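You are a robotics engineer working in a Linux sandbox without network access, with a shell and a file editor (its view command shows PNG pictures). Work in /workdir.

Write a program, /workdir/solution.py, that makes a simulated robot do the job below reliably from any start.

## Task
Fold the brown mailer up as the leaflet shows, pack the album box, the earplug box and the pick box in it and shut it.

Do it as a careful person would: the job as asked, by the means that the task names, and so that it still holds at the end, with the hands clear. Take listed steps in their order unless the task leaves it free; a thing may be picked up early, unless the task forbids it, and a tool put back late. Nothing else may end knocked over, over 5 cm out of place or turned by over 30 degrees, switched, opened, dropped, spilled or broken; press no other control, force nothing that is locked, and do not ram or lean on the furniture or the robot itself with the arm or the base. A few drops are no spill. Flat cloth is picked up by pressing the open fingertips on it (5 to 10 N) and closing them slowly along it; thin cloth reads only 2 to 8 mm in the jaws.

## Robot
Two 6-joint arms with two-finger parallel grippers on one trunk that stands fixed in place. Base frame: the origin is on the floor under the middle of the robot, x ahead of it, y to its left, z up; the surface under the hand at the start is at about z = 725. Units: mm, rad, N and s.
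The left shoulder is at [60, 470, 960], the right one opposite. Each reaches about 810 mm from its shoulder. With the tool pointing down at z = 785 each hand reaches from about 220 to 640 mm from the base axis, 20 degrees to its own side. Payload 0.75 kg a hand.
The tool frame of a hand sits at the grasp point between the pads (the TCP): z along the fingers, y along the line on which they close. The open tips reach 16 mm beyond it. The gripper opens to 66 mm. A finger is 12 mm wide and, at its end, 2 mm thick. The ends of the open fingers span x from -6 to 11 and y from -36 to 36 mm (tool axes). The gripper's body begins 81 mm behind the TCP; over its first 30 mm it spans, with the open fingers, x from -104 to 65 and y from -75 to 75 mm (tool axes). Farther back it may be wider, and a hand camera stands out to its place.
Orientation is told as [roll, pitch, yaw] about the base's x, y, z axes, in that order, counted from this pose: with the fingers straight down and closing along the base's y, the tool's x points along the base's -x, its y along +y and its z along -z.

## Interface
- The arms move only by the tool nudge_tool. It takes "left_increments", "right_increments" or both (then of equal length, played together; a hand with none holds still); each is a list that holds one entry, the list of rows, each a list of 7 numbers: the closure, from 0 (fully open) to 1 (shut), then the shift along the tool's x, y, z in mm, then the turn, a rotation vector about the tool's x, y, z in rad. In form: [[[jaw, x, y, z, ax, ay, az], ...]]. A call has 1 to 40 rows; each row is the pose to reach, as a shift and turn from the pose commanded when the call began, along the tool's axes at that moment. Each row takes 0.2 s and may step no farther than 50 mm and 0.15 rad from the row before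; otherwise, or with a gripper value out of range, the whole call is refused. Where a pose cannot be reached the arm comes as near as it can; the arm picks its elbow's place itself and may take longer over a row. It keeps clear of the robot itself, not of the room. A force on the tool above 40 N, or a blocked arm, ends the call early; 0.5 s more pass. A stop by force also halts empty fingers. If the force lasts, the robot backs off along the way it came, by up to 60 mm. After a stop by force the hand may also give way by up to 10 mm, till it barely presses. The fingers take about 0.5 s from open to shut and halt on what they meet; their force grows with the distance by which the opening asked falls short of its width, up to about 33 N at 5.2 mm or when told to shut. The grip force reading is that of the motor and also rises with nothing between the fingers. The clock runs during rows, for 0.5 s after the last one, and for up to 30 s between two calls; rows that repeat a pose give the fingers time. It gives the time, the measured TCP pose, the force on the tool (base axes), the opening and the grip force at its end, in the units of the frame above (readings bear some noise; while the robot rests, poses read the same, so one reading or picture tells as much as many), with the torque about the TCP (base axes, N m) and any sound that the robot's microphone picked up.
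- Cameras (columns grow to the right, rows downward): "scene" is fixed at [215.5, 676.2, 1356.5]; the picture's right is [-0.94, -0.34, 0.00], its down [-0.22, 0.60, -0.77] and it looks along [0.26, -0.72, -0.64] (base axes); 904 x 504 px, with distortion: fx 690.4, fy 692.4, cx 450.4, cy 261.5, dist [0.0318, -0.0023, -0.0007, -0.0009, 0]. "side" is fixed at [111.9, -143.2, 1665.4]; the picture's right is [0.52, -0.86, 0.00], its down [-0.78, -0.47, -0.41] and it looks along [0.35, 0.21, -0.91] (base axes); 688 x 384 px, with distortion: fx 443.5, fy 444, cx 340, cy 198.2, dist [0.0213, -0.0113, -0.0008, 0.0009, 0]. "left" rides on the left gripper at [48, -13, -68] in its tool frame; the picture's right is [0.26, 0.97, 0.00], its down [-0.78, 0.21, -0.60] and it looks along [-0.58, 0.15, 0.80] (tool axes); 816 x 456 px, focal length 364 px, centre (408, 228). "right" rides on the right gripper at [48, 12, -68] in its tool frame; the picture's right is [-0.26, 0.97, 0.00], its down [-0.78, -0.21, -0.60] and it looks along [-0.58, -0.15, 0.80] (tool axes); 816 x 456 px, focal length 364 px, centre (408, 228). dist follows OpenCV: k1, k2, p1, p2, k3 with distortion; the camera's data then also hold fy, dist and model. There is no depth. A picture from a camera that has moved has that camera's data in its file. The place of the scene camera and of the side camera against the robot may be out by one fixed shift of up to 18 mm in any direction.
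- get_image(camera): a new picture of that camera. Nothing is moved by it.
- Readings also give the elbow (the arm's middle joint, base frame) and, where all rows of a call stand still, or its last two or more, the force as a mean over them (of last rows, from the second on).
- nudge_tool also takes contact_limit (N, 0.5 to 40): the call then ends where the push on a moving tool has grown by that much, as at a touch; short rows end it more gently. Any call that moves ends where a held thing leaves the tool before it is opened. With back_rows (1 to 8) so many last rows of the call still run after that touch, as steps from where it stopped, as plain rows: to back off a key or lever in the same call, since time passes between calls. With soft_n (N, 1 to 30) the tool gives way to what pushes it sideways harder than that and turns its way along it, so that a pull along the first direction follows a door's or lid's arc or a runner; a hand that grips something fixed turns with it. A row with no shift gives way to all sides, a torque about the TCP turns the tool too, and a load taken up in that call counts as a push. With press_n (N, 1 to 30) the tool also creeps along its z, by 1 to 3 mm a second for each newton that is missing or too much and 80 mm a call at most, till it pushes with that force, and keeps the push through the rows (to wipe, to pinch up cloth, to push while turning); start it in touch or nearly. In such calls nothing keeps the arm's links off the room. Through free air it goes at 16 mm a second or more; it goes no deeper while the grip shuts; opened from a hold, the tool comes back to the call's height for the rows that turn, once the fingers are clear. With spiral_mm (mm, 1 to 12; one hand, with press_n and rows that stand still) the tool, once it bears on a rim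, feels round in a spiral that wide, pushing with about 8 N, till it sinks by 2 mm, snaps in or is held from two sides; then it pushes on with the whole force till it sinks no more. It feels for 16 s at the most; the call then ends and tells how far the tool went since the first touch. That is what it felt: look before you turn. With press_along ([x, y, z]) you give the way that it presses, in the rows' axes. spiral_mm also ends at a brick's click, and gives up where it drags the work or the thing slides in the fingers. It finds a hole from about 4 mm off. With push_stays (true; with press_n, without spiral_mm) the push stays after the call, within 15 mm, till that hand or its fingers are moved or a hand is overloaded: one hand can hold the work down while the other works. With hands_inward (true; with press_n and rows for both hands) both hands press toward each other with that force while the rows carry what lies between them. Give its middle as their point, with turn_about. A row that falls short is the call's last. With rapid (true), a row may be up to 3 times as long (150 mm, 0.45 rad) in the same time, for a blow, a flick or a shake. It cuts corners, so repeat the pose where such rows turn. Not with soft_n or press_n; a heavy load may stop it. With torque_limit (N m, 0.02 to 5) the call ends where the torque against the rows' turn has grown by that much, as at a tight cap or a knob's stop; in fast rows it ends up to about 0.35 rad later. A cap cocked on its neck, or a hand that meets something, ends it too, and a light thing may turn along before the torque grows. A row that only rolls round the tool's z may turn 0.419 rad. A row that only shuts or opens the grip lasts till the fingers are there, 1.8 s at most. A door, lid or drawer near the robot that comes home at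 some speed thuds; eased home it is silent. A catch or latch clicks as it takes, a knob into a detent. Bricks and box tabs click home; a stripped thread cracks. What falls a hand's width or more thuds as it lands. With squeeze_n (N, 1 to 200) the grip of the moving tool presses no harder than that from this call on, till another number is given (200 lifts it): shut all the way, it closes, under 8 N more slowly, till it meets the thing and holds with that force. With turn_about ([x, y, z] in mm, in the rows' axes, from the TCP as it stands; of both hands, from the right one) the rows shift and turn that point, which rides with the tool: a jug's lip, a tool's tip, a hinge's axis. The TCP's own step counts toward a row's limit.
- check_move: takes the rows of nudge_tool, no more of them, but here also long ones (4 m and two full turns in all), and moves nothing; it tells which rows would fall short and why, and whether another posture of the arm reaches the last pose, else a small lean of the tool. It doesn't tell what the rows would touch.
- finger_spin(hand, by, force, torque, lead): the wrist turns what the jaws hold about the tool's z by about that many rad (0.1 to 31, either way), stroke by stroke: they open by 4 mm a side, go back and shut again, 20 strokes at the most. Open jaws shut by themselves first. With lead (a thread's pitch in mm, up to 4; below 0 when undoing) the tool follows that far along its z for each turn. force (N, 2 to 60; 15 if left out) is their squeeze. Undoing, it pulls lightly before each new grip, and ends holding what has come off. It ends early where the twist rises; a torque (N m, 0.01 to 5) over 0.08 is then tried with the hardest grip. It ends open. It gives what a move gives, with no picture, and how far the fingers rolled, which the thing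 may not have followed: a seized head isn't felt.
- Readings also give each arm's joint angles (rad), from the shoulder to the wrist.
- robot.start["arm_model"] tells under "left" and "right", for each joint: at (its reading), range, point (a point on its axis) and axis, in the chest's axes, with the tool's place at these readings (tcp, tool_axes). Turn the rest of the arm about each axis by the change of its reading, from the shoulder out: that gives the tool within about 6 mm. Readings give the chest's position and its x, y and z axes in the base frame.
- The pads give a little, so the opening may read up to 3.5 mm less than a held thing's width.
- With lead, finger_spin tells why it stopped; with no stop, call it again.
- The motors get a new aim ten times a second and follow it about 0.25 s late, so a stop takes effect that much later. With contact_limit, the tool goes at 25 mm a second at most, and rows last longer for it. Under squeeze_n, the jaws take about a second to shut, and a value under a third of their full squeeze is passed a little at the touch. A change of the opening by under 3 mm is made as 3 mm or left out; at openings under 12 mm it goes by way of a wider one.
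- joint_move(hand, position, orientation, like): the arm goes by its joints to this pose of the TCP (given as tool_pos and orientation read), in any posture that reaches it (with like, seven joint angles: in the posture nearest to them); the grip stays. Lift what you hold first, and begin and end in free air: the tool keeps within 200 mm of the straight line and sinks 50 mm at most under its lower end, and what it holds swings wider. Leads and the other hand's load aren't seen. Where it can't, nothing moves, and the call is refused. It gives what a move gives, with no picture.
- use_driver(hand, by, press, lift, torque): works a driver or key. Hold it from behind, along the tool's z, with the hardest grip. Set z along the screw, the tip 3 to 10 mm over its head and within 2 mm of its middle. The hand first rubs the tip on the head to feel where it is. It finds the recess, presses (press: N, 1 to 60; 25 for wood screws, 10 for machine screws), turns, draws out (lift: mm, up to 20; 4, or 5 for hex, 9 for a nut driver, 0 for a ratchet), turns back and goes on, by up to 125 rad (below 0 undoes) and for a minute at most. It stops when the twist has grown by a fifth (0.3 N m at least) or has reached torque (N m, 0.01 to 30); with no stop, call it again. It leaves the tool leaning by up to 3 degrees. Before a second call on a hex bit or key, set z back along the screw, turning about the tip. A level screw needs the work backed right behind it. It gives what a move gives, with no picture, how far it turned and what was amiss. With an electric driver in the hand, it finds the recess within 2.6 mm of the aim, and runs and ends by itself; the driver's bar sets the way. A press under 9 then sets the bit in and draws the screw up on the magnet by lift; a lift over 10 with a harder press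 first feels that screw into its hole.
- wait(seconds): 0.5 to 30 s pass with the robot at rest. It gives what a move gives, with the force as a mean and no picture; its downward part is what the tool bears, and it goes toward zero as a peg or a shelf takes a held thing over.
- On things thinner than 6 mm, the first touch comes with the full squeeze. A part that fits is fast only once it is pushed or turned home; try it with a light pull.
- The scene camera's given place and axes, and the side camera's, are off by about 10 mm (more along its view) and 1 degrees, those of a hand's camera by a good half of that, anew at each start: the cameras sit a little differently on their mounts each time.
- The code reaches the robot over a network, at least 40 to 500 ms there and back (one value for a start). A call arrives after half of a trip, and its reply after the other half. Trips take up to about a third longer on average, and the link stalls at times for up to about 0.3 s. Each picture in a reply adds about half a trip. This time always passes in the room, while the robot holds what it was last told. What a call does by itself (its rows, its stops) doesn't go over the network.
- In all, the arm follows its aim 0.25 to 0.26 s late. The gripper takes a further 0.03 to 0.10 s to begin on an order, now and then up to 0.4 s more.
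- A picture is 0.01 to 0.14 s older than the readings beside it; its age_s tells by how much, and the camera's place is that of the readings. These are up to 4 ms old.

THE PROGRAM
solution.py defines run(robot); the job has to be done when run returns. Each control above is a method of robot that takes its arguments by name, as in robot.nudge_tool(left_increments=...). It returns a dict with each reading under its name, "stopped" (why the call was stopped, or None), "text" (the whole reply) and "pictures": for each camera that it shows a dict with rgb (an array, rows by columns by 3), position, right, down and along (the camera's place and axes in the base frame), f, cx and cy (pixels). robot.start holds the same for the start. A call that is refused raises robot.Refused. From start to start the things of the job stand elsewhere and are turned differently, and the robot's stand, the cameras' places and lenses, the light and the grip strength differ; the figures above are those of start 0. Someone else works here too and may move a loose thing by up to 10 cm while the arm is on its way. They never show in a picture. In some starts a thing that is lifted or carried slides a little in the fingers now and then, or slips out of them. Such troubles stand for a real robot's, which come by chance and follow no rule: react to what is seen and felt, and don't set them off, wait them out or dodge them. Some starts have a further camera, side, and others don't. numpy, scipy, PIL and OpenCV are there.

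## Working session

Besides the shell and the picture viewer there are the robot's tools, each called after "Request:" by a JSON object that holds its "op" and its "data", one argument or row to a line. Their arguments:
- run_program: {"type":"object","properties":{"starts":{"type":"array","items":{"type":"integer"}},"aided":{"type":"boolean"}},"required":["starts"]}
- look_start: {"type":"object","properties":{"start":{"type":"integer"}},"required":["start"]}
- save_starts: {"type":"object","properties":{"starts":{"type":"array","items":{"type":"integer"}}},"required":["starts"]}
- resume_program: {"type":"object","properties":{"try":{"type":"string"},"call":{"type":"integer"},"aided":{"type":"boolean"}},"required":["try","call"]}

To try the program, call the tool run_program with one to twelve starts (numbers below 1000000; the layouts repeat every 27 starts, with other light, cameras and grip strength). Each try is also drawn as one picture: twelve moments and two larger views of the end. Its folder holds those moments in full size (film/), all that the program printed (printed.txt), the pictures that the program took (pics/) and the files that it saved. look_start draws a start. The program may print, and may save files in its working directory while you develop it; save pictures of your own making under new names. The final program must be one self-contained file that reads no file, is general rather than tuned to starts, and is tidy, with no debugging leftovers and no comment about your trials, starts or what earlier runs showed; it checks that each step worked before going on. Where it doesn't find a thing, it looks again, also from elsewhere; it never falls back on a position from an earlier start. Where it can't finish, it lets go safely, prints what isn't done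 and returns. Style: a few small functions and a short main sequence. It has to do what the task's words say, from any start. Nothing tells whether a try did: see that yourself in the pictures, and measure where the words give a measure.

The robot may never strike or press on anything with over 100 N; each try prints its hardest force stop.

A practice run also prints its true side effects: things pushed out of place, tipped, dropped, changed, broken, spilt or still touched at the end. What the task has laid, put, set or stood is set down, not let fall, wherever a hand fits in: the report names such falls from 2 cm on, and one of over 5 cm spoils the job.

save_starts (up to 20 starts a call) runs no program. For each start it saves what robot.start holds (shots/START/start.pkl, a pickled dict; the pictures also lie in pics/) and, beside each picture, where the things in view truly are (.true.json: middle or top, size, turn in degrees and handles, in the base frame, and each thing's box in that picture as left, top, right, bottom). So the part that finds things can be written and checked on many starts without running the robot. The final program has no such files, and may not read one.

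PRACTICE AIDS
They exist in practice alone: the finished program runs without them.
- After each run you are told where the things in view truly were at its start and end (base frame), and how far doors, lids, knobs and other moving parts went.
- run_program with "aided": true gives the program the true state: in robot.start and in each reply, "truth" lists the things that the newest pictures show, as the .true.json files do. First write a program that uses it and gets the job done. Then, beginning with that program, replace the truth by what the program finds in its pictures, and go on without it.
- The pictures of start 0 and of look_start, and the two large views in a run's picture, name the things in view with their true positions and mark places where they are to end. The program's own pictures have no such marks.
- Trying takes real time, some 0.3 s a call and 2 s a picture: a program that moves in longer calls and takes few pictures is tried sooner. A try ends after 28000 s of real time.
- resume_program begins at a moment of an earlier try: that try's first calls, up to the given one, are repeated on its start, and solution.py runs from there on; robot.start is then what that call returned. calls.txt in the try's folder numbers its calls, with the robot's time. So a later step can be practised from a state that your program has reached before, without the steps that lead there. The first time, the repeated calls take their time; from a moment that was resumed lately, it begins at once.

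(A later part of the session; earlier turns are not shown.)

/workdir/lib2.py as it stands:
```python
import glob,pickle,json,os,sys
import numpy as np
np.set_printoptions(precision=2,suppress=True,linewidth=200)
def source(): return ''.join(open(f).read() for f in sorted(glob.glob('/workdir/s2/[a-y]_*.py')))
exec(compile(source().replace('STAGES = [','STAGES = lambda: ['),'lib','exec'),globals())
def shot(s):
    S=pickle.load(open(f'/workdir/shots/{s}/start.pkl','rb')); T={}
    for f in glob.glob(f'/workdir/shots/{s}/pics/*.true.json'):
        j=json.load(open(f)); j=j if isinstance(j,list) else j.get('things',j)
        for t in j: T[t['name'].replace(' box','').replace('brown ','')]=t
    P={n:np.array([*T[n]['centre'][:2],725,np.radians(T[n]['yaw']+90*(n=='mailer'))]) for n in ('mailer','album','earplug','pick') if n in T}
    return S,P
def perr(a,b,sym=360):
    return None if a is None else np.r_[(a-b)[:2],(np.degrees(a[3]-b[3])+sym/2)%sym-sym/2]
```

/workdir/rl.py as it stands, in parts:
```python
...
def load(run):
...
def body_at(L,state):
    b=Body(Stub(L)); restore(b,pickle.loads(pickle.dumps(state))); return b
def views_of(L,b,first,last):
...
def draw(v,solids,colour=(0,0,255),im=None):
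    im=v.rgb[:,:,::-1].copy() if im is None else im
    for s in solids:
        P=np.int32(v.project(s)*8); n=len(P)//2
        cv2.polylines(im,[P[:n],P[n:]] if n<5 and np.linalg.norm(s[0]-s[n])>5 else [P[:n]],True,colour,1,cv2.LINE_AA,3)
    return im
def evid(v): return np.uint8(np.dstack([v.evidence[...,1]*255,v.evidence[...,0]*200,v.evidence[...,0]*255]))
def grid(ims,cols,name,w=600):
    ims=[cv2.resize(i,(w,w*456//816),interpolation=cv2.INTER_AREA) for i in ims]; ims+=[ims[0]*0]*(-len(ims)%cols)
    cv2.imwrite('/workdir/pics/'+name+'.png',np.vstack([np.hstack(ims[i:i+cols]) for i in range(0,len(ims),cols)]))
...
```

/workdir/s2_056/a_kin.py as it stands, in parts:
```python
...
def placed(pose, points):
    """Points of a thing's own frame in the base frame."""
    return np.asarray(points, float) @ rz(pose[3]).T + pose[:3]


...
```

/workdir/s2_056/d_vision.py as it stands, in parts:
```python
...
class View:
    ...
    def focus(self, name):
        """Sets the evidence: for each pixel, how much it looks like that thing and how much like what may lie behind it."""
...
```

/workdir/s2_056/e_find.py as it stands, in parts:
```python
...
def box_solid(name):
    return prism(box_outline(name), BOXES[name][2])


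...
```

```bash
cd /workdir && sed -n 381,731p s2/f_ops.py
```

```text
def grip_side(arm):
    """Takes a rolled wall between the fingers, sets the mailer right by it, and bears down on it."""
    arm.travel(off(arm, on_side(arm, 100, 36), v=70, z=20))
    arm.move([on_side(arm, z, 36) for z in (100, 58)], 150, free=True)
    pinch(arm, "side wall", 6, 13, squeeze=14)
    arm.body.mailer = PACKING_SITE
    arm.move([on_side(arm, 58, 0), on_side(arm, 58, 0, 4)], 40)


def on_flap(arm, hold, lid, angle, width=0, out=0, down=0):
    """The fingers astride of one of the lid's flaps."""
    flap, spot, bearing, sign = hold
    toward = np.cos(np.radians(bearing)), np.sin(np.radians(bearing)), 0
    own = np.array([(0, 0, 0), toward, (0, 0, 1)]) + (*spot, CARD / 2)
    place, behind, inside = folded({"back": 89, "lid": lid, flap: angle}, flap, own) * [1, arm.side, 1]
    y, z = (inside - place) * arm.side * sign, place - behind
    return at(arm.body.mailer, place - out * z, np.c_[np.cross(y, z), y, z], width, push=(0, 0, -down))


def fold_flap(arm, hold, lid, top):
    """Pinches a flap of the lid, folds it to the top angle with the lid at that angle, and lets it spring back in the grip."""
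    angles, flap = arm.body.angles, hold[0] if hold[0] == "tuck" else ("wing", arm.side)
    arm.move([on_flap(arm, hold, np.interp(a, (0, 45), (angles["lid"], lid)), a) for a in np.linspace(angles.get(flap, 0), top, 9)], 200, hold=8)
    arm.move([on_flap(arm, hold, lid, a) for a in np.linspace(top, top - 48, 5)], 200)
    angles.update({flap: top - 48, "lid": lid})


def pinch_flap(arm, hold):
    lid, angle = arm.body.angles["lid"], arm.body.angles.get(hold[0] if hold[0] == "tuck" else ("wing", arm.side), 0)
    first = on_flap(arm, hold, lid, angle, 66, 45)
    arm.travel(off(arm, first, -30, 50))
    arm.move([first, on_flap(arm, hold, lid, angle, 66)], 150, free=True)
    pinch(arm, "lid's flap", 1, 6)


def release_flap(arm, then, out=55):
    opened = off(arm, arm.goal)._replace(width=22.0)
    drawn = opened._replace(p=opened.p - out * opened.R[:, 2])
    arm.move([opened, drawn], 120)
    arm.move([off(arm, drawn, *then)], 200)


def bend_wing(arm):
    pinch_flap(arm, WING_HOLD)
    fold_flap(arm, WING_HOLD, -15, 120)
    release_flap(arm, (-20, 120, 0))


def on_wing(arm, lid, angle, r, force=0.0):
    place, push = face({"back": 89, "lid": lid, WING: angle}, WING, (179, 72 + r), force)
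    return way(arm, place, (0, 58, 90), push=push)


def lead_wings_in(driver, pusher):
    """One hand swings the lid down by the wing that it pinches, while the other one holds the other wing in."""
    def both(rows):
        return {driver: [on_flap(driver, DRIVING_HOLD, lid, 52 + 44 * t, down=down) for lid, t, down in rows],
                pusher: [on_wing(pusher, lid, 62 + 35 * t, 33, 2 * t) for lid, t, down in rows]}
    body, lid = driver.body, driver.body.angles["lid"]
    start = min(lid, 8)
    first = on_wing(pusher, start, 35, 36)
    driver.move([on_flap(driver, DRIVING_HOLD, a, body.angles["wing", driver.side], down=3) for a in np.linspace(lid, start, 5)], 80)
    pusher.travel(off(pusher, first, v=50))
    pusher.move([first, on_wing(pusher, start, 58, 34)], free=True)
    body.move(both([(start, t, 4) for t in (0, 0.3, 0.6, 1)]), hold=2, rest=False)
    body.move(both([(a, 1, 4) for a in np.linspace(start, 10, 4)] + [(20, 1, 3), (28, 1, 3), (38, 1, 2), (48, 1, 2)]), 80, hold=4, rest=False)
    body.move({pusher: [off(pusher, pusher.goal, v=70, z=10)], driver: [on_flap(driver, DRIVING_HOLD, 44, 90, down=2)]})
    body.angles.update({"lid": 42, ("wing", 1): 88, ("wing", -1): 88})


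def on_lid(arm, angle, r, force=0.0, over=0.0):
    place, push = face({"back": 90, "lid": angle}, "lid", (120 + r, 0), 1)
    return way(arm, place - over * push, (-30, 40, 62), push=force * push)


def back_lid(arm):
    """Sets the fingertips behind the lid's crease, where they keep the mailer from tipping."""
    lid = arm.body.angles["lid"]
    arm.travel(off(arm, on_lid(arm, lid, 24, over=20), -20, 130, 70))
    arm.move([on_lid(arm, lid, 24, over=over) for over in (20, 0)], free=True)


def sink_lid(arm, backer):
    """Takes the lid down and up again by the pinched tuck flap, so that it springs back less."""
    for lids in ((49, 55), (49, 43)):
        arm.body.move({arm: [on_flap(arm, TUCK_HOLD, lid, 0, down=1) for lid in lids], backer: [on_lid(backer, lid, 24) for lid in lids]}, 60, hold=3)
    arm.body.angles.update(lid=43, tuck=0)


def leave_lid(arm):
    clear = on_lid(arm, 30, 24, over=25)
    arm.move([clear, off(arm, clear, -10, 140, 70)], 150)


def before_tuck(arm, lid, tuck, force=0.0, over=0.0):
    place, push = face({"back": 90, "lid": lid, "tuck": tuck}, "tuck", (np.interp(tuck, (60, 110), (264, 256)), 0), 1)
    return way(arm, place - over * push, (0, 54, 180), push=force * push)


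def tuck_in(arm, presser):
    """One hand holds the tuck flap in till its end is behind the front wall; the other one presses the lid down."""
    def behind(angle, force=0.0, over=0.0):
        return on_lid(presser, angle, 45, force, over)
    body, lid, tuck = arm.body, arm.body.angles["lid"], arm.body.angles["tuck"]
    first, stop = before_tuck(arm, lid, tuck, over=25), way(arm, (-52, 0, 55), (0, 47, 180))
    body.travel({arm: off(arm, first, 20, 70, 70), presser: off(presser, behind(lid, over=20), -20, 130, 50)})
    body.move({arm: [first], presser: [behind(lid, over=over) for over in (20, 4)]}, 120, free=True)
    rows = [(lid, tuck, 1), ((lid + 39) / 2, (tuck + 87) / 2, 1.5), (39, 87, 1.5)]
    body.move({arm: [before_tuck(arm, *row) for row in rows], presser: [behind(row[0], over=over) for row, over in zip(rows, (4, 4, 2))]}, 40, rest=False)
    body.move({arm: [before_tuck(arm, 40, a, 2) for a in (99, 110, 120)], presser: [behind(39, 2.5)]}, 40, hold=2, rest=False)
    body.move({arm: [before_tuck(arm, *row, 2) for row in ((48, 117), (57, 113))], presser: [behind(48, 4), behind(59, 5)]}, 30, hold=3, rest=False)
    arm.move([off(arm, arm.goal, -26, 0, 2), off(arm, stop, -10), stop], 60)
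    presser.move([behind(a, 5) for a in (66, 74, 82, 91)] + [behind(92, 8)], 40, hold=5)
    body.move({presser: [behind(90, over=10), off(presser, behind(90, over=90), v=130)],
               arm: [off(arm, stop, -12, 0, 10), off(arm, stop, 0, 70, 110)]}, 120)
    body.angles.update({"lid": 90, "tuck": 88})


def press_top(arm, u, v, force):
    """Presses the shut fingertips on the top of the mailer."""
    def over(z, push=0):
        return way(arm, (u, v, z), (-90, 0, 0), push=(0, 0, -push))
    arm.travel(off(arm, over(140), v=40))
    arm.move([over(125), over(85)], 150)
    arm.move([over(74), over(73, force)], 40, hold=4)
    arm.move([over(74), over(125), off(arm, over(150), v=100)], 150)


# ---------------------------------------------------------------- the boxes

GRIP_HEIGHT = 6.0
HAND_CORNERS = np.array([(-104, 0, -97), (65, 0, -84), (20, 76, -95), (20, -76, -95), (-30, 76, -95), (-30, -76, -95)])
LEAFLET_X, LEAFLET_SLOPE, LEAFLET_HALF, TRUNK_X, TRUNK_Z = 585, np.radians(60), 310, 180, 833
MOUTH = prism(mirrored([(-47, 74), (47, 74)]), 1) + (0, 0, 71)
PARKING_X = {"earplug": 510, "pick": 610, "album": 500}


def find_boxes(body, names):
    """Looks over the table, from one place after another, till these boxes are found."""
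    missing = set(names)
    for place in OVERVIEWS:
        body.travel({arm: overview(arm, place) for arm in body.arms})
        views = look_round(body, *body.arms)
        body.table = table_middle(views) if body.table is None else body.table
        for name in list(missing):
            pose = spot(views, name, abs(PLAN[..., 1] - body.table) < TABLE_HALF)
            pose = pose if pose is None else fit_box(views, name, pose)
            if pose is not None:
                body.boxes[name] = pose
                missing.remove(name)
        if not missing:
            return
    raise Failed("not found: the " + " and the ".join(name + " box" for name in missing))


def sight_box(arm, name):
    """Looks at a box from close by; returns by how much (mm) it lies elsewhere than was thought."""
    old = arm.body.boxes[name]
    pose = fit_box([look(arm.body, arm.hand)], name, old)
    if pose is None:
        raise Lost(f"the {name} box is not where it was seen")
    pose[3] = old[3] + (pose[3] - old[3] + np.pi / 2) % np.pi - np.pi / 2
    arm.body.boxes[name] = pose
    return np.linalg.norm((pose - old) * [1, 1, 0, 40])


def grasp_at(pose, hold, height=0.0):
    """The hand over a box; near the trunk it leans away a little."""
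    yaw, lean, turn = hold
    away = rz(-pose[3] - turn) @ ry(np.interp(pose[0], (250, 300), (0.14, 0))) @ rz(pose[3] + turn)
    return at(pose + [0, 0, 0, turn], (0, 0, GRIP_HEIGHT + height), away @ tool(yaw, lean, 180), 66)


def room(arm, pose, hold):
    """How easily the arm reaches a box with this hold, clear of the leaflet and the trunk; from 0 up it does."""
    low, high = grasp_at(pose, hold), grasp_at(pose, hold, 90)
    x, y, z = (low.p + HAND_CORNERS @ low.R.T).T
    leaflet = np.maximum((z - TABLE_Z) * np.cos(LEAFLET_SLOPE) - (x - max(LEAFLET_X, pose[0] + 40)) * np.sin(LEAFLET_SLOPE), abs(y - arm.body.table) - LEAFLET_HALF)
    return min(arm.ease(low) - 5, arm.ease(high) - 5, max(leaflet.min() / 20, -4), np.maximum(x - TRUNK_X, z - TRUNK_Z).min(), 0.8)


def hold_for(arm, name):
    """The first hold (the hand's yaw and lean on the box, and the box's end) that has room."""
    kinds = [(0, 0), (0, 20)] if name == "album" else [(180, 10), (180, 17), (180, 25), (0, 25)]
    return max(((yaw, lean, turn) for yaw, lean in kinds for turn in (0, np.pi)), key=lambda hold: room(arm, arm.body.boxes[name], hold))


def box_in_hand(arm, name):
    return abs(arm.width - BOXES[name][1] + 1.5) < 5


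def check_box(arm, name):
    if not box_in_hand(arm, name):
        raise Lost(f"the {name} box is not in the {arm.hand} hand")


def hover(arm, name, height):
    """Brings the open hand to that height over a box, looks at it from there, and returns the hold."""
    boxes = arm.body.boxes
    for _ in range(3):
        hold = hold_for(arm, name)
        arm.travel(grasp_at(boxes[name], hold, 90))
        arm.move([grasp_at(boxes[name], hold, height)], 150, free=True)
        if sight_box(arm, name) < 12:
            return hold
        arm.move([off(arm, arm.goal, z=90 - height)], 150)
    raise Lost(f"the {name} box does not lie still")


def pick_up(arm, name, hold):
    arm.move([grasp_at(arm.body.boxes[name], hold, z) for z in (20, 0)], 120, free=True)
    arm.move([arm.goal._replace(width=0.0)], 200, hold=3, squeeze_n=15)
    arm.move([off(arm, arm.goal, z=45)], 150)
    check_box(arm, name)


def slipped(arm, name, hold):
    """Looks at the held box; returns how it has shifted and turned in the tool's axes."""
    grasp, (p, R) = grasp_at(PACKING_SITE, hold), arm.pose()
    own = (placed(PACKING_SITE, box_solid(name)) - grasp.p) @ grasp.R

    def slip(x):
        return np.array([x[0], 0, x[1]]), ry(np.radians(x[2]))
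    trials = [varied(3, i, np.arange(-5, 6) * step) for i, step in enumerate((4, 2, 5))]
    x, share = fit([look(arm.body, arm.hand)], name, lambda x: [p + (own @ slip(x)[1].T + slip(x)[0]) @ R.T], np.zeros(3), np.array([5, 2, 4]), trials)
    if share < 0.5 or abs(x[0]) > 14 or abs(x[2]) > 9:
        raise Lost(f"the {name} box slid in the fingers")
    return slip(x)


def lower(arm, name, path):
    """Takes the held box down the end of a path, lets go of it and goes back along the whole path."""
    arm.move([step._replace(width=0.0) for step in path[-3:-1]], 100, free=True)
    arm.move([path[-1]._replace(width=0.0)], 60)
    check_box(arm, name)
    path = [step._replace(width=BOXES[name][1] + 7.0) for step in path[::-1]]
    arm.move(path[:1], 400, hold=2)
    arm.move(path, 130)


def way_down(pose, hold):
    return [grasp_at(pose, hold, z)._replace(width=0.0) for z in (45, 28, 10, 1)]


def set_down(arm, name, hold, path):
    """Carries the held box along the path, allowing for how it sits in the fingers."""
    arm.travel(path[0])
    arm.move(path[1:-2], 150, free=True)
    check_box(arm, name)
    shift, turn = slipped(arm, name, hold)
    lower(arm, name, path[:-3] + [step._replace(p=step.p - step.R @ turn.T @ shift, R=step.R @ turn.T) for step in path[-3:]])


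def transfer(arm, name, hold, path):
    """Takes a box to the end of a path; if that fails with the box still in the hand, it goes back to where it lay."""
    back = way_down(arm.body.boxes[name], hold)
    pick_up(arm, name, hold)
    try:
        set_down(arm, name, hold, path)
    except Failed:
        if box_in_hand(arm, name):
            arm.move([off(arm, arm.goal, z=max(path[0].p[2] - arm.goal.p[2], 0)), path[0]], 150)
            arm.travel(back[0])
            lower(arm, name, back)
        raise


def way_in(arm, name, hold):
    """The path that takes a held box into the tray, onto those before it."""
    height = CARD + 16 * list(BOXES).index(name) + GRIP_HEIGHT + 2
    if name == "album":
        R, u, height = ry(np.radians(-9)) @ tool(-90 * arm.side, hold[1], 90 * arm.side), 6, height + 6
    else:
        lean = 22 if hold[0] == 0 else min(hold[1], 12)
        R, u, height = tool(hold[0], lean, 180), 4, height + 40 * np.sin(np.radians(hold[1] - lean))
    path = [at(arm.body.mailer, (u - back, 0, z), R, 0) for back, z in ((6, 110), (0, 95), (0, height + 10), (0, height))]
    return [off(arm, path[0], -20, 210, 0), *path]


def grown(cells, by):
    return cv2.dilate(cells, cv2.getStructuringElement(cv2.MORPH_ELLIPSE, (2 * (by // CELL) + 1,) * 2))


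def first_site(body):
    return np.array([np.clip(body.mailer[0], 297, 335), 0, TABLE_Z, 0])


def work_area(body):
    """The cells of the plan that the blank and the hands will sweep."""
    site = first_site(body)
    far = max(site[0] + 145, 435)
    hands = mirrored([(200, 285), (310, 285), (310, 385), (410, 385), (410, 265), (far, 265), (far, 190), (560, 190), (640, 150)])
    swept = [on_plan(pose, OUTLINE) for pose in np.linspace(body.mailer, site, 12)] + [on_plan(np.zeros(4), hands)]
    return grown(np.max(swept, axis=0), 12)


def footprint(name, pose):
    """The cells that a box covers, and those that the fingers need beside it."""
    return on_plan(pose, box_outline(name)), on_plan(pose, mirrored([(-14, 42), (14, 42)]))


def free_place(arm, name, hold):
    """A pose beside the work where a box can be set down with this hold, or None."""
    body, aside = arm.body, abs(PLAN[..., 1] - arm.body.table)
    others, fingers = np.max([footprint(other, pose) for other, pose in body.boxes.items() if other != name], axis=0)
    taken = np.any([work_area(body), grown(others, 8), fingers, aside > TABLE_HALF, (aside < LEAFLET_HALF) & (PLAN[..., 0] > LEAFLET_X)], axis=0)
    places = [np.array([x, v * arm.side, TABLE_Z, np.radians(yaw)]) for x in range(470, 650, 10) for v in range(230, 400, 10) for yaw in range(0, 360, 30)]
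    places.sort(key=lambda pose: np.linalg.norm(pose[:2] - (PARKING_X[name], 300 * arm.side)) + 20 * (1 - np.cos(pose[3] + hold[2])))
    for pose in places:
        box, beside = footprint(name, pose)
        if not (taken & box | others & beside).any() and room(arm, pose, hold) > 0:
            return pose


def way_aside(arm, name, hold):
    pose = free_place(arm, name, hold)
    if pose is None:
        raise Failed(f"there is no free place for the {name} box")
    return way_down(pose, hold)


def arm_for(body, name):
    return body.left if body.boxes[name][1] > 0 else body.right


def in_tray(body, name):
    """Whether the hands' cameras see a box through the tray's mouth."""
    retire(*body.arms)
    views = [look(body, arm.hand) for arm in body.arms]
    for view in views:
        view.focus(name)
    return covered(views, [placed(body.mailer, MOUTH)])[0] > 2500


def carry(body, name, path_for):
    """Moves a box with the nearer hand, and looks for it anew if it gets lost."""
    for height in (32, 32, 50, 24, 40):
        arm = arm_for(body, name)
        body.travel({arm: overview(arm) for arm in body.arms})
        try:
            hold = hover(arm, name, height)
            return transfer(arm, name, hold, path_for(arm, name, hold))
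        except (Lost, Stopped) as problem:
            print("Trying again:", problem)
            let_off(body)
            if body.fast and in_tray(body, name):
                return
            find_boxes(body, [name])
    raise Failed(f"the {name} box could not be moved")
```

```bash
cd /workdir && cat s2/g_main.py; cat s2/z_dev.py
```

```text
# ---------------------------------------------------------------- the job

SURVEY = [((-10, 125, 120), (-90, 0, 0)), ((-20, 130, 130), (-80, 25, 110)), ((-30, 110, 130), (-10, 0, 0)),
          ((0, 100, 130), (0, 25, 80)), ((50, 110, 130), (-120, 15, 20)), ((30, 160, 150), (-90, 12, -90))]


def find_blank(body):
    for place in OVERVIEWS:
        for arm in body.arms:
            body.jump(arm, overview(arm, place))
        body.mailer = spot(look_round(body, *body.arms), "mailer")
        if body.mailer is not None:
            body.mailer[3] = (body.mailer[3] + np.pi) % (2 * np.pi) - np.pi
            return
    raise Failed("the blank was not found")


def calibrate_arms(body):
    """Each hand looks at the blank from several sides and touches it; tells whether all of that agrees."""
    sightings = []
    for arm in body.arms:
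        park = arm.goal
        for number, (point, axes) in enumerate(SURVEY):
            arm.travel(over_mailer(arm, point, axes), 180)
            view = look(body, arm.hand)
            sightings.append((view, match_blank(view, body.mailer, (20, 10, 5, 3, 3) if number else (40, 30, 20, 10, 5, 3, 3))))
            misfit = calibrate(body, sightings)
        arm.travel(park)
    if misfit < 1.5:
        retire(*body.arms)
        press_back(body, 13)
        misfit = calibrate(body, sightings, body.arms)
        let_go(*body.arms)
    retire(*body.arms)
    share, pose, _ = fit_mailer(body, [look(body, arm.hand) for arm in body.arms], ())
    body.travel({arm: overview(arm) for arm in body.arms})
    return misfit < 1.5 and share > 0.85 and np.linalg.norm((pose - body.mailer) * [1, 1, 0, 100]) < 4


def survey(body):
    """Finds the blank, and calibrates the arms and the fixed cameras on its rim."""
    for _ in range(3):
        find_blank(body)
        if calibrate_arms(body):
            for name in list(body.cameras):
                view = look(body, name)
                found = len(match_blank(view, body.mailer, (24, 16, 10, 5, 3, 3))[0])
                body.cameras[name] = view.c, view.R
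                if found < 100:
                    del body.cameras[name]
            return
        for arm in body.arms:
            arm.errors = np.zeros(14)
    raise Failed("the cameras could not be calibrated")


def clear_room(body):
    """Sets aside the boxes that lie where the blank is to be folded."""
    find_boxes(body, BOXES)
    names = [name for name in BOXES if (work_area(body) & footprint(name, body.boxes[name])[0]).any()]
    cramped = {arm_for(body, name) for name in names if free_place(arm_for(body, name), name, hold_for(arm_for(body, name), name)) is None}
    for name in BOXES:
        if name in names or arm_for(body, name) in cramped:
            carry(body, name, way_aside)
            find_boxes(body, [name])


def stands(body, needs):
    return all(low <= body.angles.setdefault(crease, 0) <= high for crease, (low, high) in needs.items())


def require(body, needs):
    if not stands(body, needs):
        raise Failed(f"these creases did not stay folded: {list(needs)}")


def until(body, action, lookers, needs, tries=2, anyway=False, u=-20):
    """Does a step, again if need be, till the pictures (taken from abreast of u) show its creases at the needed angles."""
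    for number in range(tries):
        if not stands(body, needs) or anyway and not number:
            action()
            retire(*lookers, u=u)
            inspect(body, lookers, needs)
    require(body, needs)


def look_again(body, creases=()):
    retire(*body.arms)
    inspect(body, body.arms, creases)


def slide_to(body, goal, take_hold, within):
    for _ in range(4):
        if np.all(abs(body.mailer - goal) < within):
            return
        drag(take_hold(body), goal)
        look_again(body)
    raise Failed("the blank could not be slid into place")


def slide_to_fold(body):
    slide_to(body, FOLDING_SITE, press_sides, (7, 15, 1, 0.05))


def lift_wall(body, wall, least):
    left, right = body.arms
    until(body, lambda: prise_ear(left, right, wall), body.arms, {(wall + " ear", 1): (12, 90)}, tries=5)
    until(body, lambda: raise_wall(left, right, wall), body.arms, {wall: (least, 100)})


def lift_back(body):
    look_again(body)
    if stands(body, {"back": (-5, 5), ("back ear", 1): (-5, 5)}):
        slide_to(body, first_site(body), press_back, (12, 25, 1, 0.1))
    lift_wall(body, "back", 22)


def raise_lid(body):
    slide_to_fold(body)
    press_side(body.right)
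    until(body, lambda: swing_lid(body.left), [body.left], {"back": (55, 110)})
    let_go(body.right)
    look_again(body)


def lift_front(body):
    lift_wall(body, "front", 42)


def stand_walls(body):
    left, right = body.arms
    slide_to_fold(body)
    press_side(right)
    until(body, lambda: overfold(left, "back"), [left], {"back": (79, 110)})
    until(body, lambda: overfold(left, "front"), [left], {"front": (74, 110)})
    let_go(right)
    look_again(body)


def fold_ears(body):
    for arm, holder in (body.arms, body.arms[::-1]):
        grip_front(holder)
        inspect(body, [arm])
        for wall in END:
            until(body, lambda: fold_ear(arm, wall), [arm], {(wall + " ear", arm.side): (18, 130)}, anyway=True, u=30)
        leave_front(holder)
        look_again(body)


def roll_wall(arm, holder):
    body = arm.body
    if ("inner", arm.side) not in body.fast:
        grip_front(holder)
        inspect(body, [arm])
        until(body, lambda: raise_side(arm, holder), [arm], {("outer", arm.side): (25, 90)})
        until(body, lambda: stand_back(arm, 85), [arm], {"back": (81, 100)})
        roll_side(arm)
        leave_front(holder)
        retire(holder)
        leave_side(arm)
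        look_again(body)


def roll_right(body):
    roll_wall(body.right, body.left)


def bend_lid(body):
    left, right = body.arms
    grip_side(right)
    inspect(body, [left], ["lid"])
    until(body, lambda: open_lid(left), [left], {"lid": (-60, -12)})
    leave_side(right)
    look_again(body)


def roll_left(body):
    roll_wall(body.left, body.right)


def pack(body):
    for name in list(BOXES)[len(BOXES) - len(body.boxes):]:
        carry(body, name, way_in)
        if not in_tray(body, name):
            find_boxes(body, [name])
            raise Failed(f"the {name} box is not in the mailer")
        del body.boxes[name]
        inspect(body, body.arms)


def fold_left_wing(body):
    left, right = body.arms
    grip_side(right)
    inspect(body, [left], ["lid"])
    until(body, lambda: bend_wing(left), [left], {WING: (50, 110)})
    leave_side(right)
    look_again(body, ["lid", WING])


def lead_wings(body):
    """Gets both of the lid's wings inside of the side walls; the right hand keeps hold of its wing."""
    left, right = body.arms
    if body.angles["lid"] < 0:
        grip_side(left)
        inspect(body, [right], ["lid"])
        pinch_flap(right, DRIVING_HOLD)
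        fold_flap(right, DRIVING_HOLD, -12, 100)
        leave_side(left)
    else:
        pinch_flap(right, DRIVING_HOLD)
        body.mailer = PACKING_SITE
        right.move([on_flap(right, DRIVING_HOLD, body.angles["lid"], body.angles["wing", right.side])], 40)
    retire(left)
    inspect(body, [left], [WING])
    until(body, lambda: lead_wings_in(right, left), [left], {"lid": (36, 60), **WINGS_IN})


def fold_tuck(body):
    left, right = body.arms
    pinch_flap(left, TUCK_HOLD)
    release_flap(right, (0, 50, 25), 48)
    back_lid(right)
    sink_lid(left, right)
    fold_flap(left, TUCK_HOLD, 43, 98)
    release_flap(left, (40, 40, 110))
    leave_lid(right)
    needs = {"lid": (15, 48), "tuck": (30, 100), **WINGS_IN}
    look_again(body, needs)
    require(body, needs)


def shut(body):
    if body.angles["lid"] < 56:
        lead_wings(body)
        fold_tuck(body)
        tuck_in(*body.arms)
        look_again(body, ["lid"])
        require(body, {"lid": (56, 110)})
    until(body, lambda: press_top(body.left, -22, 0, 8), body.arms, {"lid": (78, 110)})


def press_seams(body):
    for arm in body.arms:
        press_top(arm, 0, 79, 12)
    look_again(body, ["lid"])
    require(body, {"lid": (78, 110)})


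STAGES = [survey, clear_room, lift_back, raise_lid, lift_front, stand_walls, fold_ears, roll_right, bend_lid, roll_left,
          pack, fold_left_wing, shut, press_seams]


def attempt(body, stage):
    """Does a stage; after a mishap it gets both hands clear, looks at all that may have moved and begins the stage again."""
    for number in range(4):
        try:
            if number and body.mailer is not None and stage is not survey:
                look_again(body, [crease for crease in body.angles if crease not in body.fast and "ear" not in str(crease)])
            stage(body)
            return True
        except (Failed, body.robot.Refused, ValueError) as problem:
            print(f"{stage.__name__}: {problem}")
            let_off(body)
    return False


def run(robot):
    body = Body(robot)
    for number, stage in enumerate(STAGES):
        if not attempt(body, stage):
            print("Not done:", ", ".join(left.__name__ for left in STAGES[number:]))
            return
    print("The mailer is folded, packed and shut.")


# ================================================================ development only
import pickle, base64, sys, time


class Logged:
    def __init__(self, robot):
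        self.r = robot; self.start = dict(robot.start); self.Refused = robot.Refused
        self.start.setdefault("pictures", {})
        self.log = [("start", {}, self.slim(robot.start))]
        self.truth = {}
        self.see(robot.start)
    def see(self, r):
        for t in r.get("truth") or []:
            self.truth[key_of(t["name"])] = dict(t, call=len(self.log) - 1)
    def slim(self, r):
        o = {k: v for k, v in r.items() if k != "pictures"}
        o["pictures"] = {c: {a: b for a, b in p.items() if a != "rgb"} for c, p in (r.get("pictures") or {}).items()}
        return o
    def __getattr__(self, name):
        def call(**k):
            names, f = [], sys._getframe(1)
            while f and len(names) < 14: names.append(f.f_code.co_name); f = f.f_back
            where = "/".join(n for n in names[:names.index("run") if "run" in names else None][::-1] if n[0] != "<" and n not in ("split_send", "send", "move", "until", "dev_stage"))
            try:
                r = getattr(self.r, name)(**k)
            except Exception as e:
                self.log.append((name, k, {"refused": str(e), "where": where})); raise
            self.log.append((name, k, dict(self.slim(r), where=where))); self.see(r)
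            if r.get("stopped"): print(len(self.log) - 1, where, "STOP", r["stopped"][:70])
            return r
        return call
    def note(self, tag, **k):
        self.log[-1][2].setdefault("notes", []).append((tag, pickle.loads(pickle.dumps(k))))


def key_of(name):
    n = name.replace("brown mailer ", "").replace("brown ", "").replace(" box", "").replace("wall top", "top").replace(" wall", "").replace(" flap", "").replace("lid wing", "wing")
    for hand, s in SIDE.items():
        if n.startswith(hand + " "): return n[len(hand) + 1:], s
    return n


def short(k):
    return k if isinstance(k, str) else "LR"[k[1] < 0] + k[0].replace("front ear", "fe").replace("back ear", "be")


def state_of(body):
    return dict({k: v for k, v in vars(body).items() if k not in ("robot", "arms", "left", "right")},
                arms={a.hand: {k: tuple(v) if k == "goal" else v for k, v in vars(a).items() if k != "body"} for a in body.arms})


def restore(body, state):
    vars(body).update({k: v for k, v in state.items() if k != "arms"})
    for a in body.arms:
        vars(a).update(state["arms"][a.hand]); a.goal = Step(*a.goal)


def true_mailer(robot):
    m = robot.truth["mailer"]
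    return np.array([m["centre"][0], m["centre"][1], TABLE_Z, np.radians((m["yaw"] + 270) % 360 - 180)])


def noted(function, tag):
    def wrapped(first, *a, **k):
        body = getattr(first, "body", first); before, call = pickle.loads(pickle.dumps(state_of(body))), len(body.robot.log)
        args = [[x.hand for x in v] if isinstance(v, (list, tuple)) and v and isinstance(v[0], Arm) else v for v in a]
        result = "raised"
        try:
            result = function(first, *a, **k)
            return result
        finally:
            body.robot.note(tag, before=before, after=state_of(body), hand=getattr(first, "hand", None), args=args, first=call, result=result, truth=body.robot.truth)
    return wrapped


def guided(function):
    def wrapped(body, lookers, creases=()):
        robot, first, prior = body.robot, len(body.robot.log), dict(body.angles)
        try:
            function(body, lookers, creases)
        except Failed as e:
            if not AIDED: raise
            print(first, e)
        if AIDED and "mailer" in robot.truth:
            body.mailer = true_mailer(robot) + body.offset
            body.angles = {**prior, **{k: t["now"] for k, t in robot.truth.items() if "now" in t and t["call"] >= first and (k in prior or k in creases or abs(t["now"]) > 3)}}
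            missing = [k for k in creases if robot.truth.get(k, {}).get("call", -1) < first]
            if missing: print(first, "no truth for", missing)
    return wrapped


inspect = guided(noted(inspect, "inspect"))
sight_box, slipped, find_boxes = noted(sight_box, "sight"), noted(slipped, "slipped"), noted(find_boxes, "find")
real_run = run
plain_send = Body.send


def split_send(self, commands, **options):
    names, f = [], sys._getframe(1)
    while f: names.append(f.f_code.co_name); f = f.f_back
    if SPLIT not in names or options.get("squeeze_n"): return plain_send(self, commands, **options)
    for i in range(0, len(next(iter(commands.values()))), 2):
        plain_send(self, {a: c[i:i + 2] for a, c in commands.items()}, **options)


Body.send = split_send


def dev_stage(stage):
    def wrapped(body):
        body.robot.note("checkpoint", name=stage.__name__, state=state_of(body))
        if stage.__name__ == UNTIL: raise KeyboardInterrupt
        stage(body)
        if stage.__name__ == "survey" and "mailer" in body.robot.truth:
            body.offset = (body.mailer - true_mailer(body.robot)) * [1, 1, 0, 1]
    wrapped.__name__, wrapped.__doc__ = stage.__name__, stage.__doc__
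    return wrapped


def run(robot):
    global STAGES, Body
    robot, Plain = Logged(robot), Body
    np.set_printoptions(precision=1, suppress=True, linewidth=200)
    def Body(robot):
        body = Plain(robot)
        if BLOB: restore(body, pickle.loads(base64.b64decode(BLOB)))
        return body
    names = [s.__name__ for s in STAGES]
    STAGES = [dev_stage(s) for s in STAGES[names.index(STAGE) if BLOB else 0:]]
    try:
        real_run(robot)
    except KeyboardInterrupt:
        pass
    except Failed as e:
        print("FAILED", len(robot.log) - 1, robot.log[-1][2].get("where"), e)
    except Exception:
        import traceback; print(traceback.format_exc().replace('^', '').replace('~', '')[-600:])
    finally:
        print("cpu", round(time.process_time()))
        pickle.dump(robot.log, open("log.pkl", "wb"))
```

```bash
cd /workdir && python3 cnt.py 056; cat runs/056_start277/printed.txt; cat runs/056_start281/printed.txt; cat an3.py; python3 - <<'E'
import pickle,numpy as np
np.set_printoptions(precision=1,suppress=True)
L=pickle.load(open('runs/056_start277/log.pkl','rb'))
for i,(n,k,r) in enumerate(L):
    for tag,c in r.get('notes',[]):
        if tag in('sight','find'):
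            t={k:(np.round(v['centre'][:2],1),round(v['yaw'],1)) for k,v in c['truth'].items() if k in('earplug',)}
            f=lambda b:{k:np.r_[v[:2],np.degrees(v[3])] for k,v in b['boxes'].items() if k=='earplug'}
            print(i,tag,c['args'],f(c['before']),f(c['after']),c['result'],t)
E
```

```text
056_start271 prise_ear=6 seat=2 pick_up=5 let_off=1 ['album:raised']
056_start274 prise_ear=4 seat=2 open_lid=2 pick_up=6 []
056_start276 prise_ear=3 seat=2 pick_up=6 []
056_start277 seat=2 pick_up=5 let_off=4 ['earplug:33', 'earplug:33', 'earplug:39', 'earplug:34', 'earplug:34', 'earplug:39', 'earplug:37', 'earplug:38', 'earplug:33', 'pick:raised', 'slip pick:([0.0, 0.0, 3.0], np.float64(-4.0))']
056_start279 prise_ear=4 seat=2 pick_up=6 []
056_start280 prise_ear=3 seat=2 pick_up=6 ['earplug:39', 'earplug:38']
056_start281 prise_ear=8 drag=3 seat=2 pick_up=5 let_off=1 []
056_start282 prise_ear=3 seat=2 pick_up=6 let_off=2 ['album:raised', 'album:7', 'pick:24', 'pick:30', 'pick:7', 'pick:21', 'pick:18']
056_start285 seat=2 open_lid=2 pick_up=5 ['slip earplug:([-0.0, 0.0, 7.0], np.float64(-1.0))']
056_start290 prise_ear=3 drag=3 seat=2 pick_up=6 let_off=1 ['slip earplug:([-2.0, 0.0, 9.0], np.float64(-2.0))']
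056_start292 prise_ear=4 seat=2 pick_up=5 []
056_start293 seat=2 pick_up=5 ['earplug:19', 'earplug:20']
Trying again: the earplug box does not lie still
Trying again: the earplug box does not lie still
Trying again: the earplug box does not lie still
Trying again: the pick box is not where it was seen
The mailer is folded, packed and shut.
cpu 79
lift_front: these creases did not stay folded: [('front ear', 1)]
The mailer is folded, packed and shut.
cpu 87
# an3.py run : vision errors against truth
from rl import *
def show(run,tags=('find','sight','slipped','inspect')):
    L=load(run); print('==',run)
    for i,(n,k,r) in enumerate(L):
        for tag,c in r.get('notes',[]):
            if tag not in tags: continue
            a,t=c['after'],c['truth']; off=a.get('offset',np.zeros(4))*[1,1,0,0]
            if tag=='find': print(i,'find',np.round(a['table']),{n:perr(p-off,tpose(t,n),180).round(1).tolist() for n,p in a['boxes'].items() if n in t})
            if tag=='sight': n=c['args'][0]; print(i,'sight',n,c['result'] if isinstance(c['result'],str) else round(c['result'],1),perr(a['boxes'][n]-off,tpose(t,n),180))
            if tag=='slipped':
                n=c['args'][0]; R=c['result']; print(i,'slipped',n,R if not isinstance(R,tuple) else (R[0].round(1).tolist(),np.degrees(rotvec(R[1]))[1].round(1)),'true',t[n]['centre'],t[n]['tilt'],'w',r['reading'][c['hand']+'_gripper_width'])
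            if tag=='inspect':
                o=f"{i} {L[c['first']-1][2].get('where','').split('/')[2:3]} {''.join(h[0] for h in c['args'][0])} {'RAISED ' if c['result']=='raised' else ''}"
                if 'mailer' in t: o+=f"M{t['mailer']['centre'][0]:.0f},{t['mailer']['centre'][1]:.0f},{t['mailer']['yaw']+90:.0f} e{perr(a['mailer']-a.get('offset',0),tpose(t,'mailer')).round(1).tolist()} "
                for key in PANELS:
                    tr=t.get(key,{}); tr=tr.get('now') if tr.get('call',-1)>=c['first'] else None; e=a['angles'].get(key)
                    if key not in a['fast'] and (e is not None or tr and abs(tr)>4): o+=f"{short(key)}={'?' if tr is None else round(tr)}/{'-' if e is None else round(e)} "
                print(o)
if __name__=='__main__':
    for run in sys.argv[1:]: show(run)
48 find [{'earplug': (80, 48, 16), 'pick': (70, 45, 16), 'album': (95, 50, 16)}] {} {'earplug': array([ 361.8, -207.5,  -87.1])} None {'earplug': (array([ 361., -208.]), -88.0)}
52 sight ['earplug'] {'earplug': array([ 361.8, -207.5,  -87.1])} {'earplug': array([ 361.8, -209.1,  -87.1])} 1.645710429902651 {'earplug': (array([ 361., -208.]), -88.0)}
67 find [['earplug']] {'earplug': array([ 361.8, -209.1,  -87.1])} {'earplug': array([ 509.4, -288.9,    0.4])} None {'earplug': (array([ 509., -291.]), 0.0)}
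71 sight ['album'] {'earplug': array([ 509.4, -288.9,    0.4])} {'earplug': array([ 509.4, -288.9,    0.4])} 0.9093132768084538 {'earplug': (array([ 509., -291.]), 0.0)}
86 find [['album']] {'earplug': array([ 509.4, -288.9,    0.4])} {'earplug': array([ 509.4, -288.9,    0.4])} None {'earplug': (array([ 509., -291.]), 0.0)}
382 sight ['earplug'] {'earplug': array([ 509.4, -288.9,    0.4])} {'earplug': array([ 541.9, -287.9,    0.6])} 32.550627138611304 {'earplug': (array([ 509., -291.]), 0.0)}
386 sight ['earplug'] {'earplug': array([ 541.9, -287.9,    0.6])} {'earplug': array([ 508.5, -289.1,    0.3])} 33.459450456138335 {'earplug': (array([ 509., -291.]), 0.0)}
390 sight ['earplug'] {'earplug': array([ 508.5, -289.1,    0.3])} {'earplug': array([ 547.4, -288.5,    1.1])} 38.96558771159718 {'earplug': (array([ 509., -291.]), 0.0)}
405 find [['earplug']] {'earplug': array([ 547.4, -288.5,    1.1])} {'earplug': array([ 508.3, -287.7,    0.4])} None {'earplug': (array([ 509., -291.]), 0.0)}
409 sight ['earplug'] {'earplug': array([ 508.3, -287.7,    0.4])} {'earplug': array([ 542.2, -288.3,    0.5])} 33.95137773645018 {'earplug': (array([ 509., -291.]), 0.0)}
413 sight ['earplug'] {'earplug': array([ 542.2, -288.3,    0.5])} {'earplug': array([ 507.8, -288.8,    0.4])} 34.473583866416895 {'earplug': (array([ 509., -291.]), 0.0)}
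417 sight ['earplug'] {'earplug': array([ 507.8, -288.8,    0.4])} {'earplug': array([ 545.9, -284.9,    6.6])} 38.60597653239537 {'earplug': (array([ 509., -291.]), 0.0)}
432 find [['earplug']] {'earplug': array([ 545.9, -284.9,    6.6])} {'earplug': array([ 509.4, -288.2,    0.4])} None {'earplug': (array([ 509., -291.]), 0.0)}
436 sight ['earplug'] {'earplug': array([ 509.4, -288.2,    0.4])} {'earplug': array([ 546.5, -288.6,    0.7])} 37.02130361272074 {'earplug': (array([ 509., -291.]), 0.0)}
440 sight ['earplug'] {'earplug': array([ 546.5, -288.6,    0.7])} {'earplug': array([ 508.7, -288.9,    0.4])} 37.78517359320792 {'earplug': (array([ 509., -291.]), 0.0)}
444 sight ['earplug'] {'earplug': array([ 508.7, -288.9,    0.4])} {'earplug': array([ 541.7, -288.6,    0.5])} 33.00089289061252 {'earplug': (array([ 509., -291.]), 0.0)}
459 find [['earplug']] {'earplug': array([ 541.7, -288.6,    0.5])} {'earplug': array([ 508.4, -288.5,    0.3])} None {'earplug': (array([ 509., -291.]), 0.0)}
463 sight ['earplug'] {'earplug': array([ 508.4, -288.5,    0.3])} {'earplug': array([ 508.4, -288.9,    0.2])} 0.49594823215822825 {'earplug': (array([ 509., -291.]), 0.0)}
484 sight ['pick'] {} {} raised {'earplug': (array([383.,   1.]), -1.0)}
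498 find [['pick']] {} {} None {'earplug': (array([383.,   1.]), -1.0)}
502 sight ['pick'] {} {} 1.3635579035860887 {'earplug': (array([383.,   1.]), -1.0)}
524 sight ['album'] {} {} 0.7656057417898016 {'earplug': (array([383.,   1.]), -1.0)}
```

```bash
cd /workdir && cat vw.py rl.py; ls runs/056_start277/pics | head -5; sed -n 380,388p runs/056_start277/calls.txt | cut -c1-150
```

```text
# vw.py RUN:call ... : views of an inspect with the fitted model and the evidence
from rl import *
ims=[]
for a in sys.argv[1:]:
    run,i=a.split(':'); i=int(i); L=load(run); c=[c for t,c in L[i][2]['notes'] if t=='inspect'][0]
    b=body_at(L,c['after']); V=views_of(L,b,c['first'],i)
    for v in V.values():
        v.focus('mailer'); S=[placed(b.mailer,folded(b.angles,p,s)) for p,s in SOLIDS.items()]
        ims+=[draw(v,S),draw(v,S,(255,255,255),evid(v))]
grid(ims,2,'vw',640)
# loads a dev run: log with picture files, views with the state at that time
import lib2
from lib2 import *
_z=open('/workdir/s2/z_dev.py').read(); exec(_z[:_z.index('def noted(')],globals())
def load(run):
    d=sorted(glob.glob(f'/workdir/runs/{run}*'))[0]; L=pickle.load(open(d+'/log.pkl','rb')); by={}
    for f in sorted(glob.glob(d+'/pics/*.png')): by.setdefault(f[:-4].split('_')[-1],[]).append(f)
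    last={}
    for n,k,r in L:
        if 'left_tool_pos' in r: last=r
        r['reading']=last
    for n,k,r in L[::-1]:
        for c,p in r.get('pictures',{}).items():
            if by.get(c): p['file']=by[c].pop()
    return L
def notes(L,tag): return [(i,c) for i,(n,k,r) in enumerate(L) for t,c in r.get('notes',[]) if t==tag]
class Stub:
    def __init__(s,L): s.start=dict(L[0][2])
def body_at(L,state):
    b=Body(Stub(L)); restore(b,pickle.loads(pickle.dumps(state))); return b
def views_of(L,b,first,last):
    V={}
    for n,k,r in L[first:last+1]:
        if n=='get_image':
            c=k['camera']; p=dict(r['pictures'][c]); p['rgb']=cv2.imread(p['file'])[:,:,::-1].copy()
            arm={'left':b.left,'right':b.right}.get(c)
            if arm: arm.read(r['reading'])
            v=View(p,arm,b.cameras.get(c)); v.rgb=p['rgb']; v.name=c; V.setdefault(c,v)
    return V
def draw(v,solids,colour=(0,0,255),im=None):
    im=v.rgb[:,:,::-1].copy() if im is None else im
    for s in solids:
        P=np.int32(v.project(s)*8); n=len(P)//2
        cv2.polylines(im,[P[:n],P[n:]] if n<5 and np.linalg.norm(s[0]-s[n])>5 else [P[:n]],True,colour,1,cv2.LINE_AA,3)
    return im
def evid(v): return np.uint8(np.dstack([v.evidence[...,1]*255,v.evidence[...,0]*200,v.evidence[...,0]*255]))
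def grid(ims,cols,name,w=600):
    ims=[cv2.resize(i,(w,w*456//816),interpolation=cv2.INTER_AREA) for i in ims]; ims+=[ims[0]*0]*(-len(ims)%cols)
    cv2.imwrite('/workdir/pics/'+name+'.png',np.vstack([np.hstack(ims[i:i+cols]) for i in range(0,len(ims),cols)]))
def tpose(t,name):
    m=t[name]; return np.array([*m['centre'][:2],725,np.radians((m['yaw']+90*(name=='mailer')+180)%360-180)])
000_left.json
000_left.png
000_right.json
000_right.png
000_scene.json
380 862.9 s nudge_tool
381 865.2 s nudge_tool
382 865.4 s get_image
383 868.0 s nudge_tool
384 870.1 s nudge_tool
385 872.5 s nudge_tool
386 872.6 s get_image
387 875.3 s nudge_tool
388 877.4 s nudge_tool
```

```bash
cd /workdir && cat > vs.py <<'E'
# vs.py RUN:call ... : view of a sight_box with the fitted box and the evidence
from rl import *
ims=[]
for a in sys.argv[1:]:
    run,i=a.split(':'); i=int(i); L=load(run); c=[c for t,c in L[i][2]['notes'] if t=='sight'][0]
    b=body_at(L,c['before']); V=views_of(L,b,c['first'],i); n=c['args'][0]
    for v in V.values():
        v.focus(n); S=[placed(c['after']['boxes'][n],box_solid(n))]; S0=[placed(c['before']['boxes'][n],box_solid(n))]
        ims+=[draw(v,S0,(0,255,0),draw(v,S)),draw(v,S,(255,255,255),evid(v))]
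grid(ims,2,'vs',640)
E
python3 vs.py 056_start277:382 056_start277:386 056_start277:463
python3 - <<'E'
import pickle,glob
for d in sorted(glob.glob('/workdir/runs/05[56]_*')):
    L=pickle.load(open(d+'/log.pkl','rb'))
    print(d[-12:],[(i,c['args'][0],c['result'] if isinstance(c['result'],str) else round(c['result'])) for i,(n,k,r) in enumerate(L) for t,c in r.get('notes',[]) if t=='sight' and (isinstance(c['result'],str) or c['result']>4)])
E
```

```text
/055_start20 []
056_start271 [(71, 'album', 'raised')]
056_start274 []
056_start276 []
056_start277 [(382, 'earplug', 33), (386, 'earplug', 33), (390, 'earplug', 39), (409, 'earplug', 34), (413, 'earplug', 34), (417, 'earplug', 39), (436, 'earplug', 37), (440, 'earplug', 38), (444, 'earplug', 33), (484, 'pick', 'raised')]
056_start279 []
056_start280 [(416, 'earplug', 39), (420, 'earplug', 38), (466, 'album', 4)]
056_start281 []
056_start282 [(52, 'pick', 5), (72, 'album', 'raised'), (87, 'album', 7), (435, 'pick', 24), (439, 'pick', 30), (444, 'pick', 7), (465, 'pick', 21), (469, 'pick', 18)]
056_start285 []
056_start290 []
056_start292 [(52, 'earplug', 5)]
056_start293 [(383, 'earplug', 19), (387, 'earplug', 20)]
```

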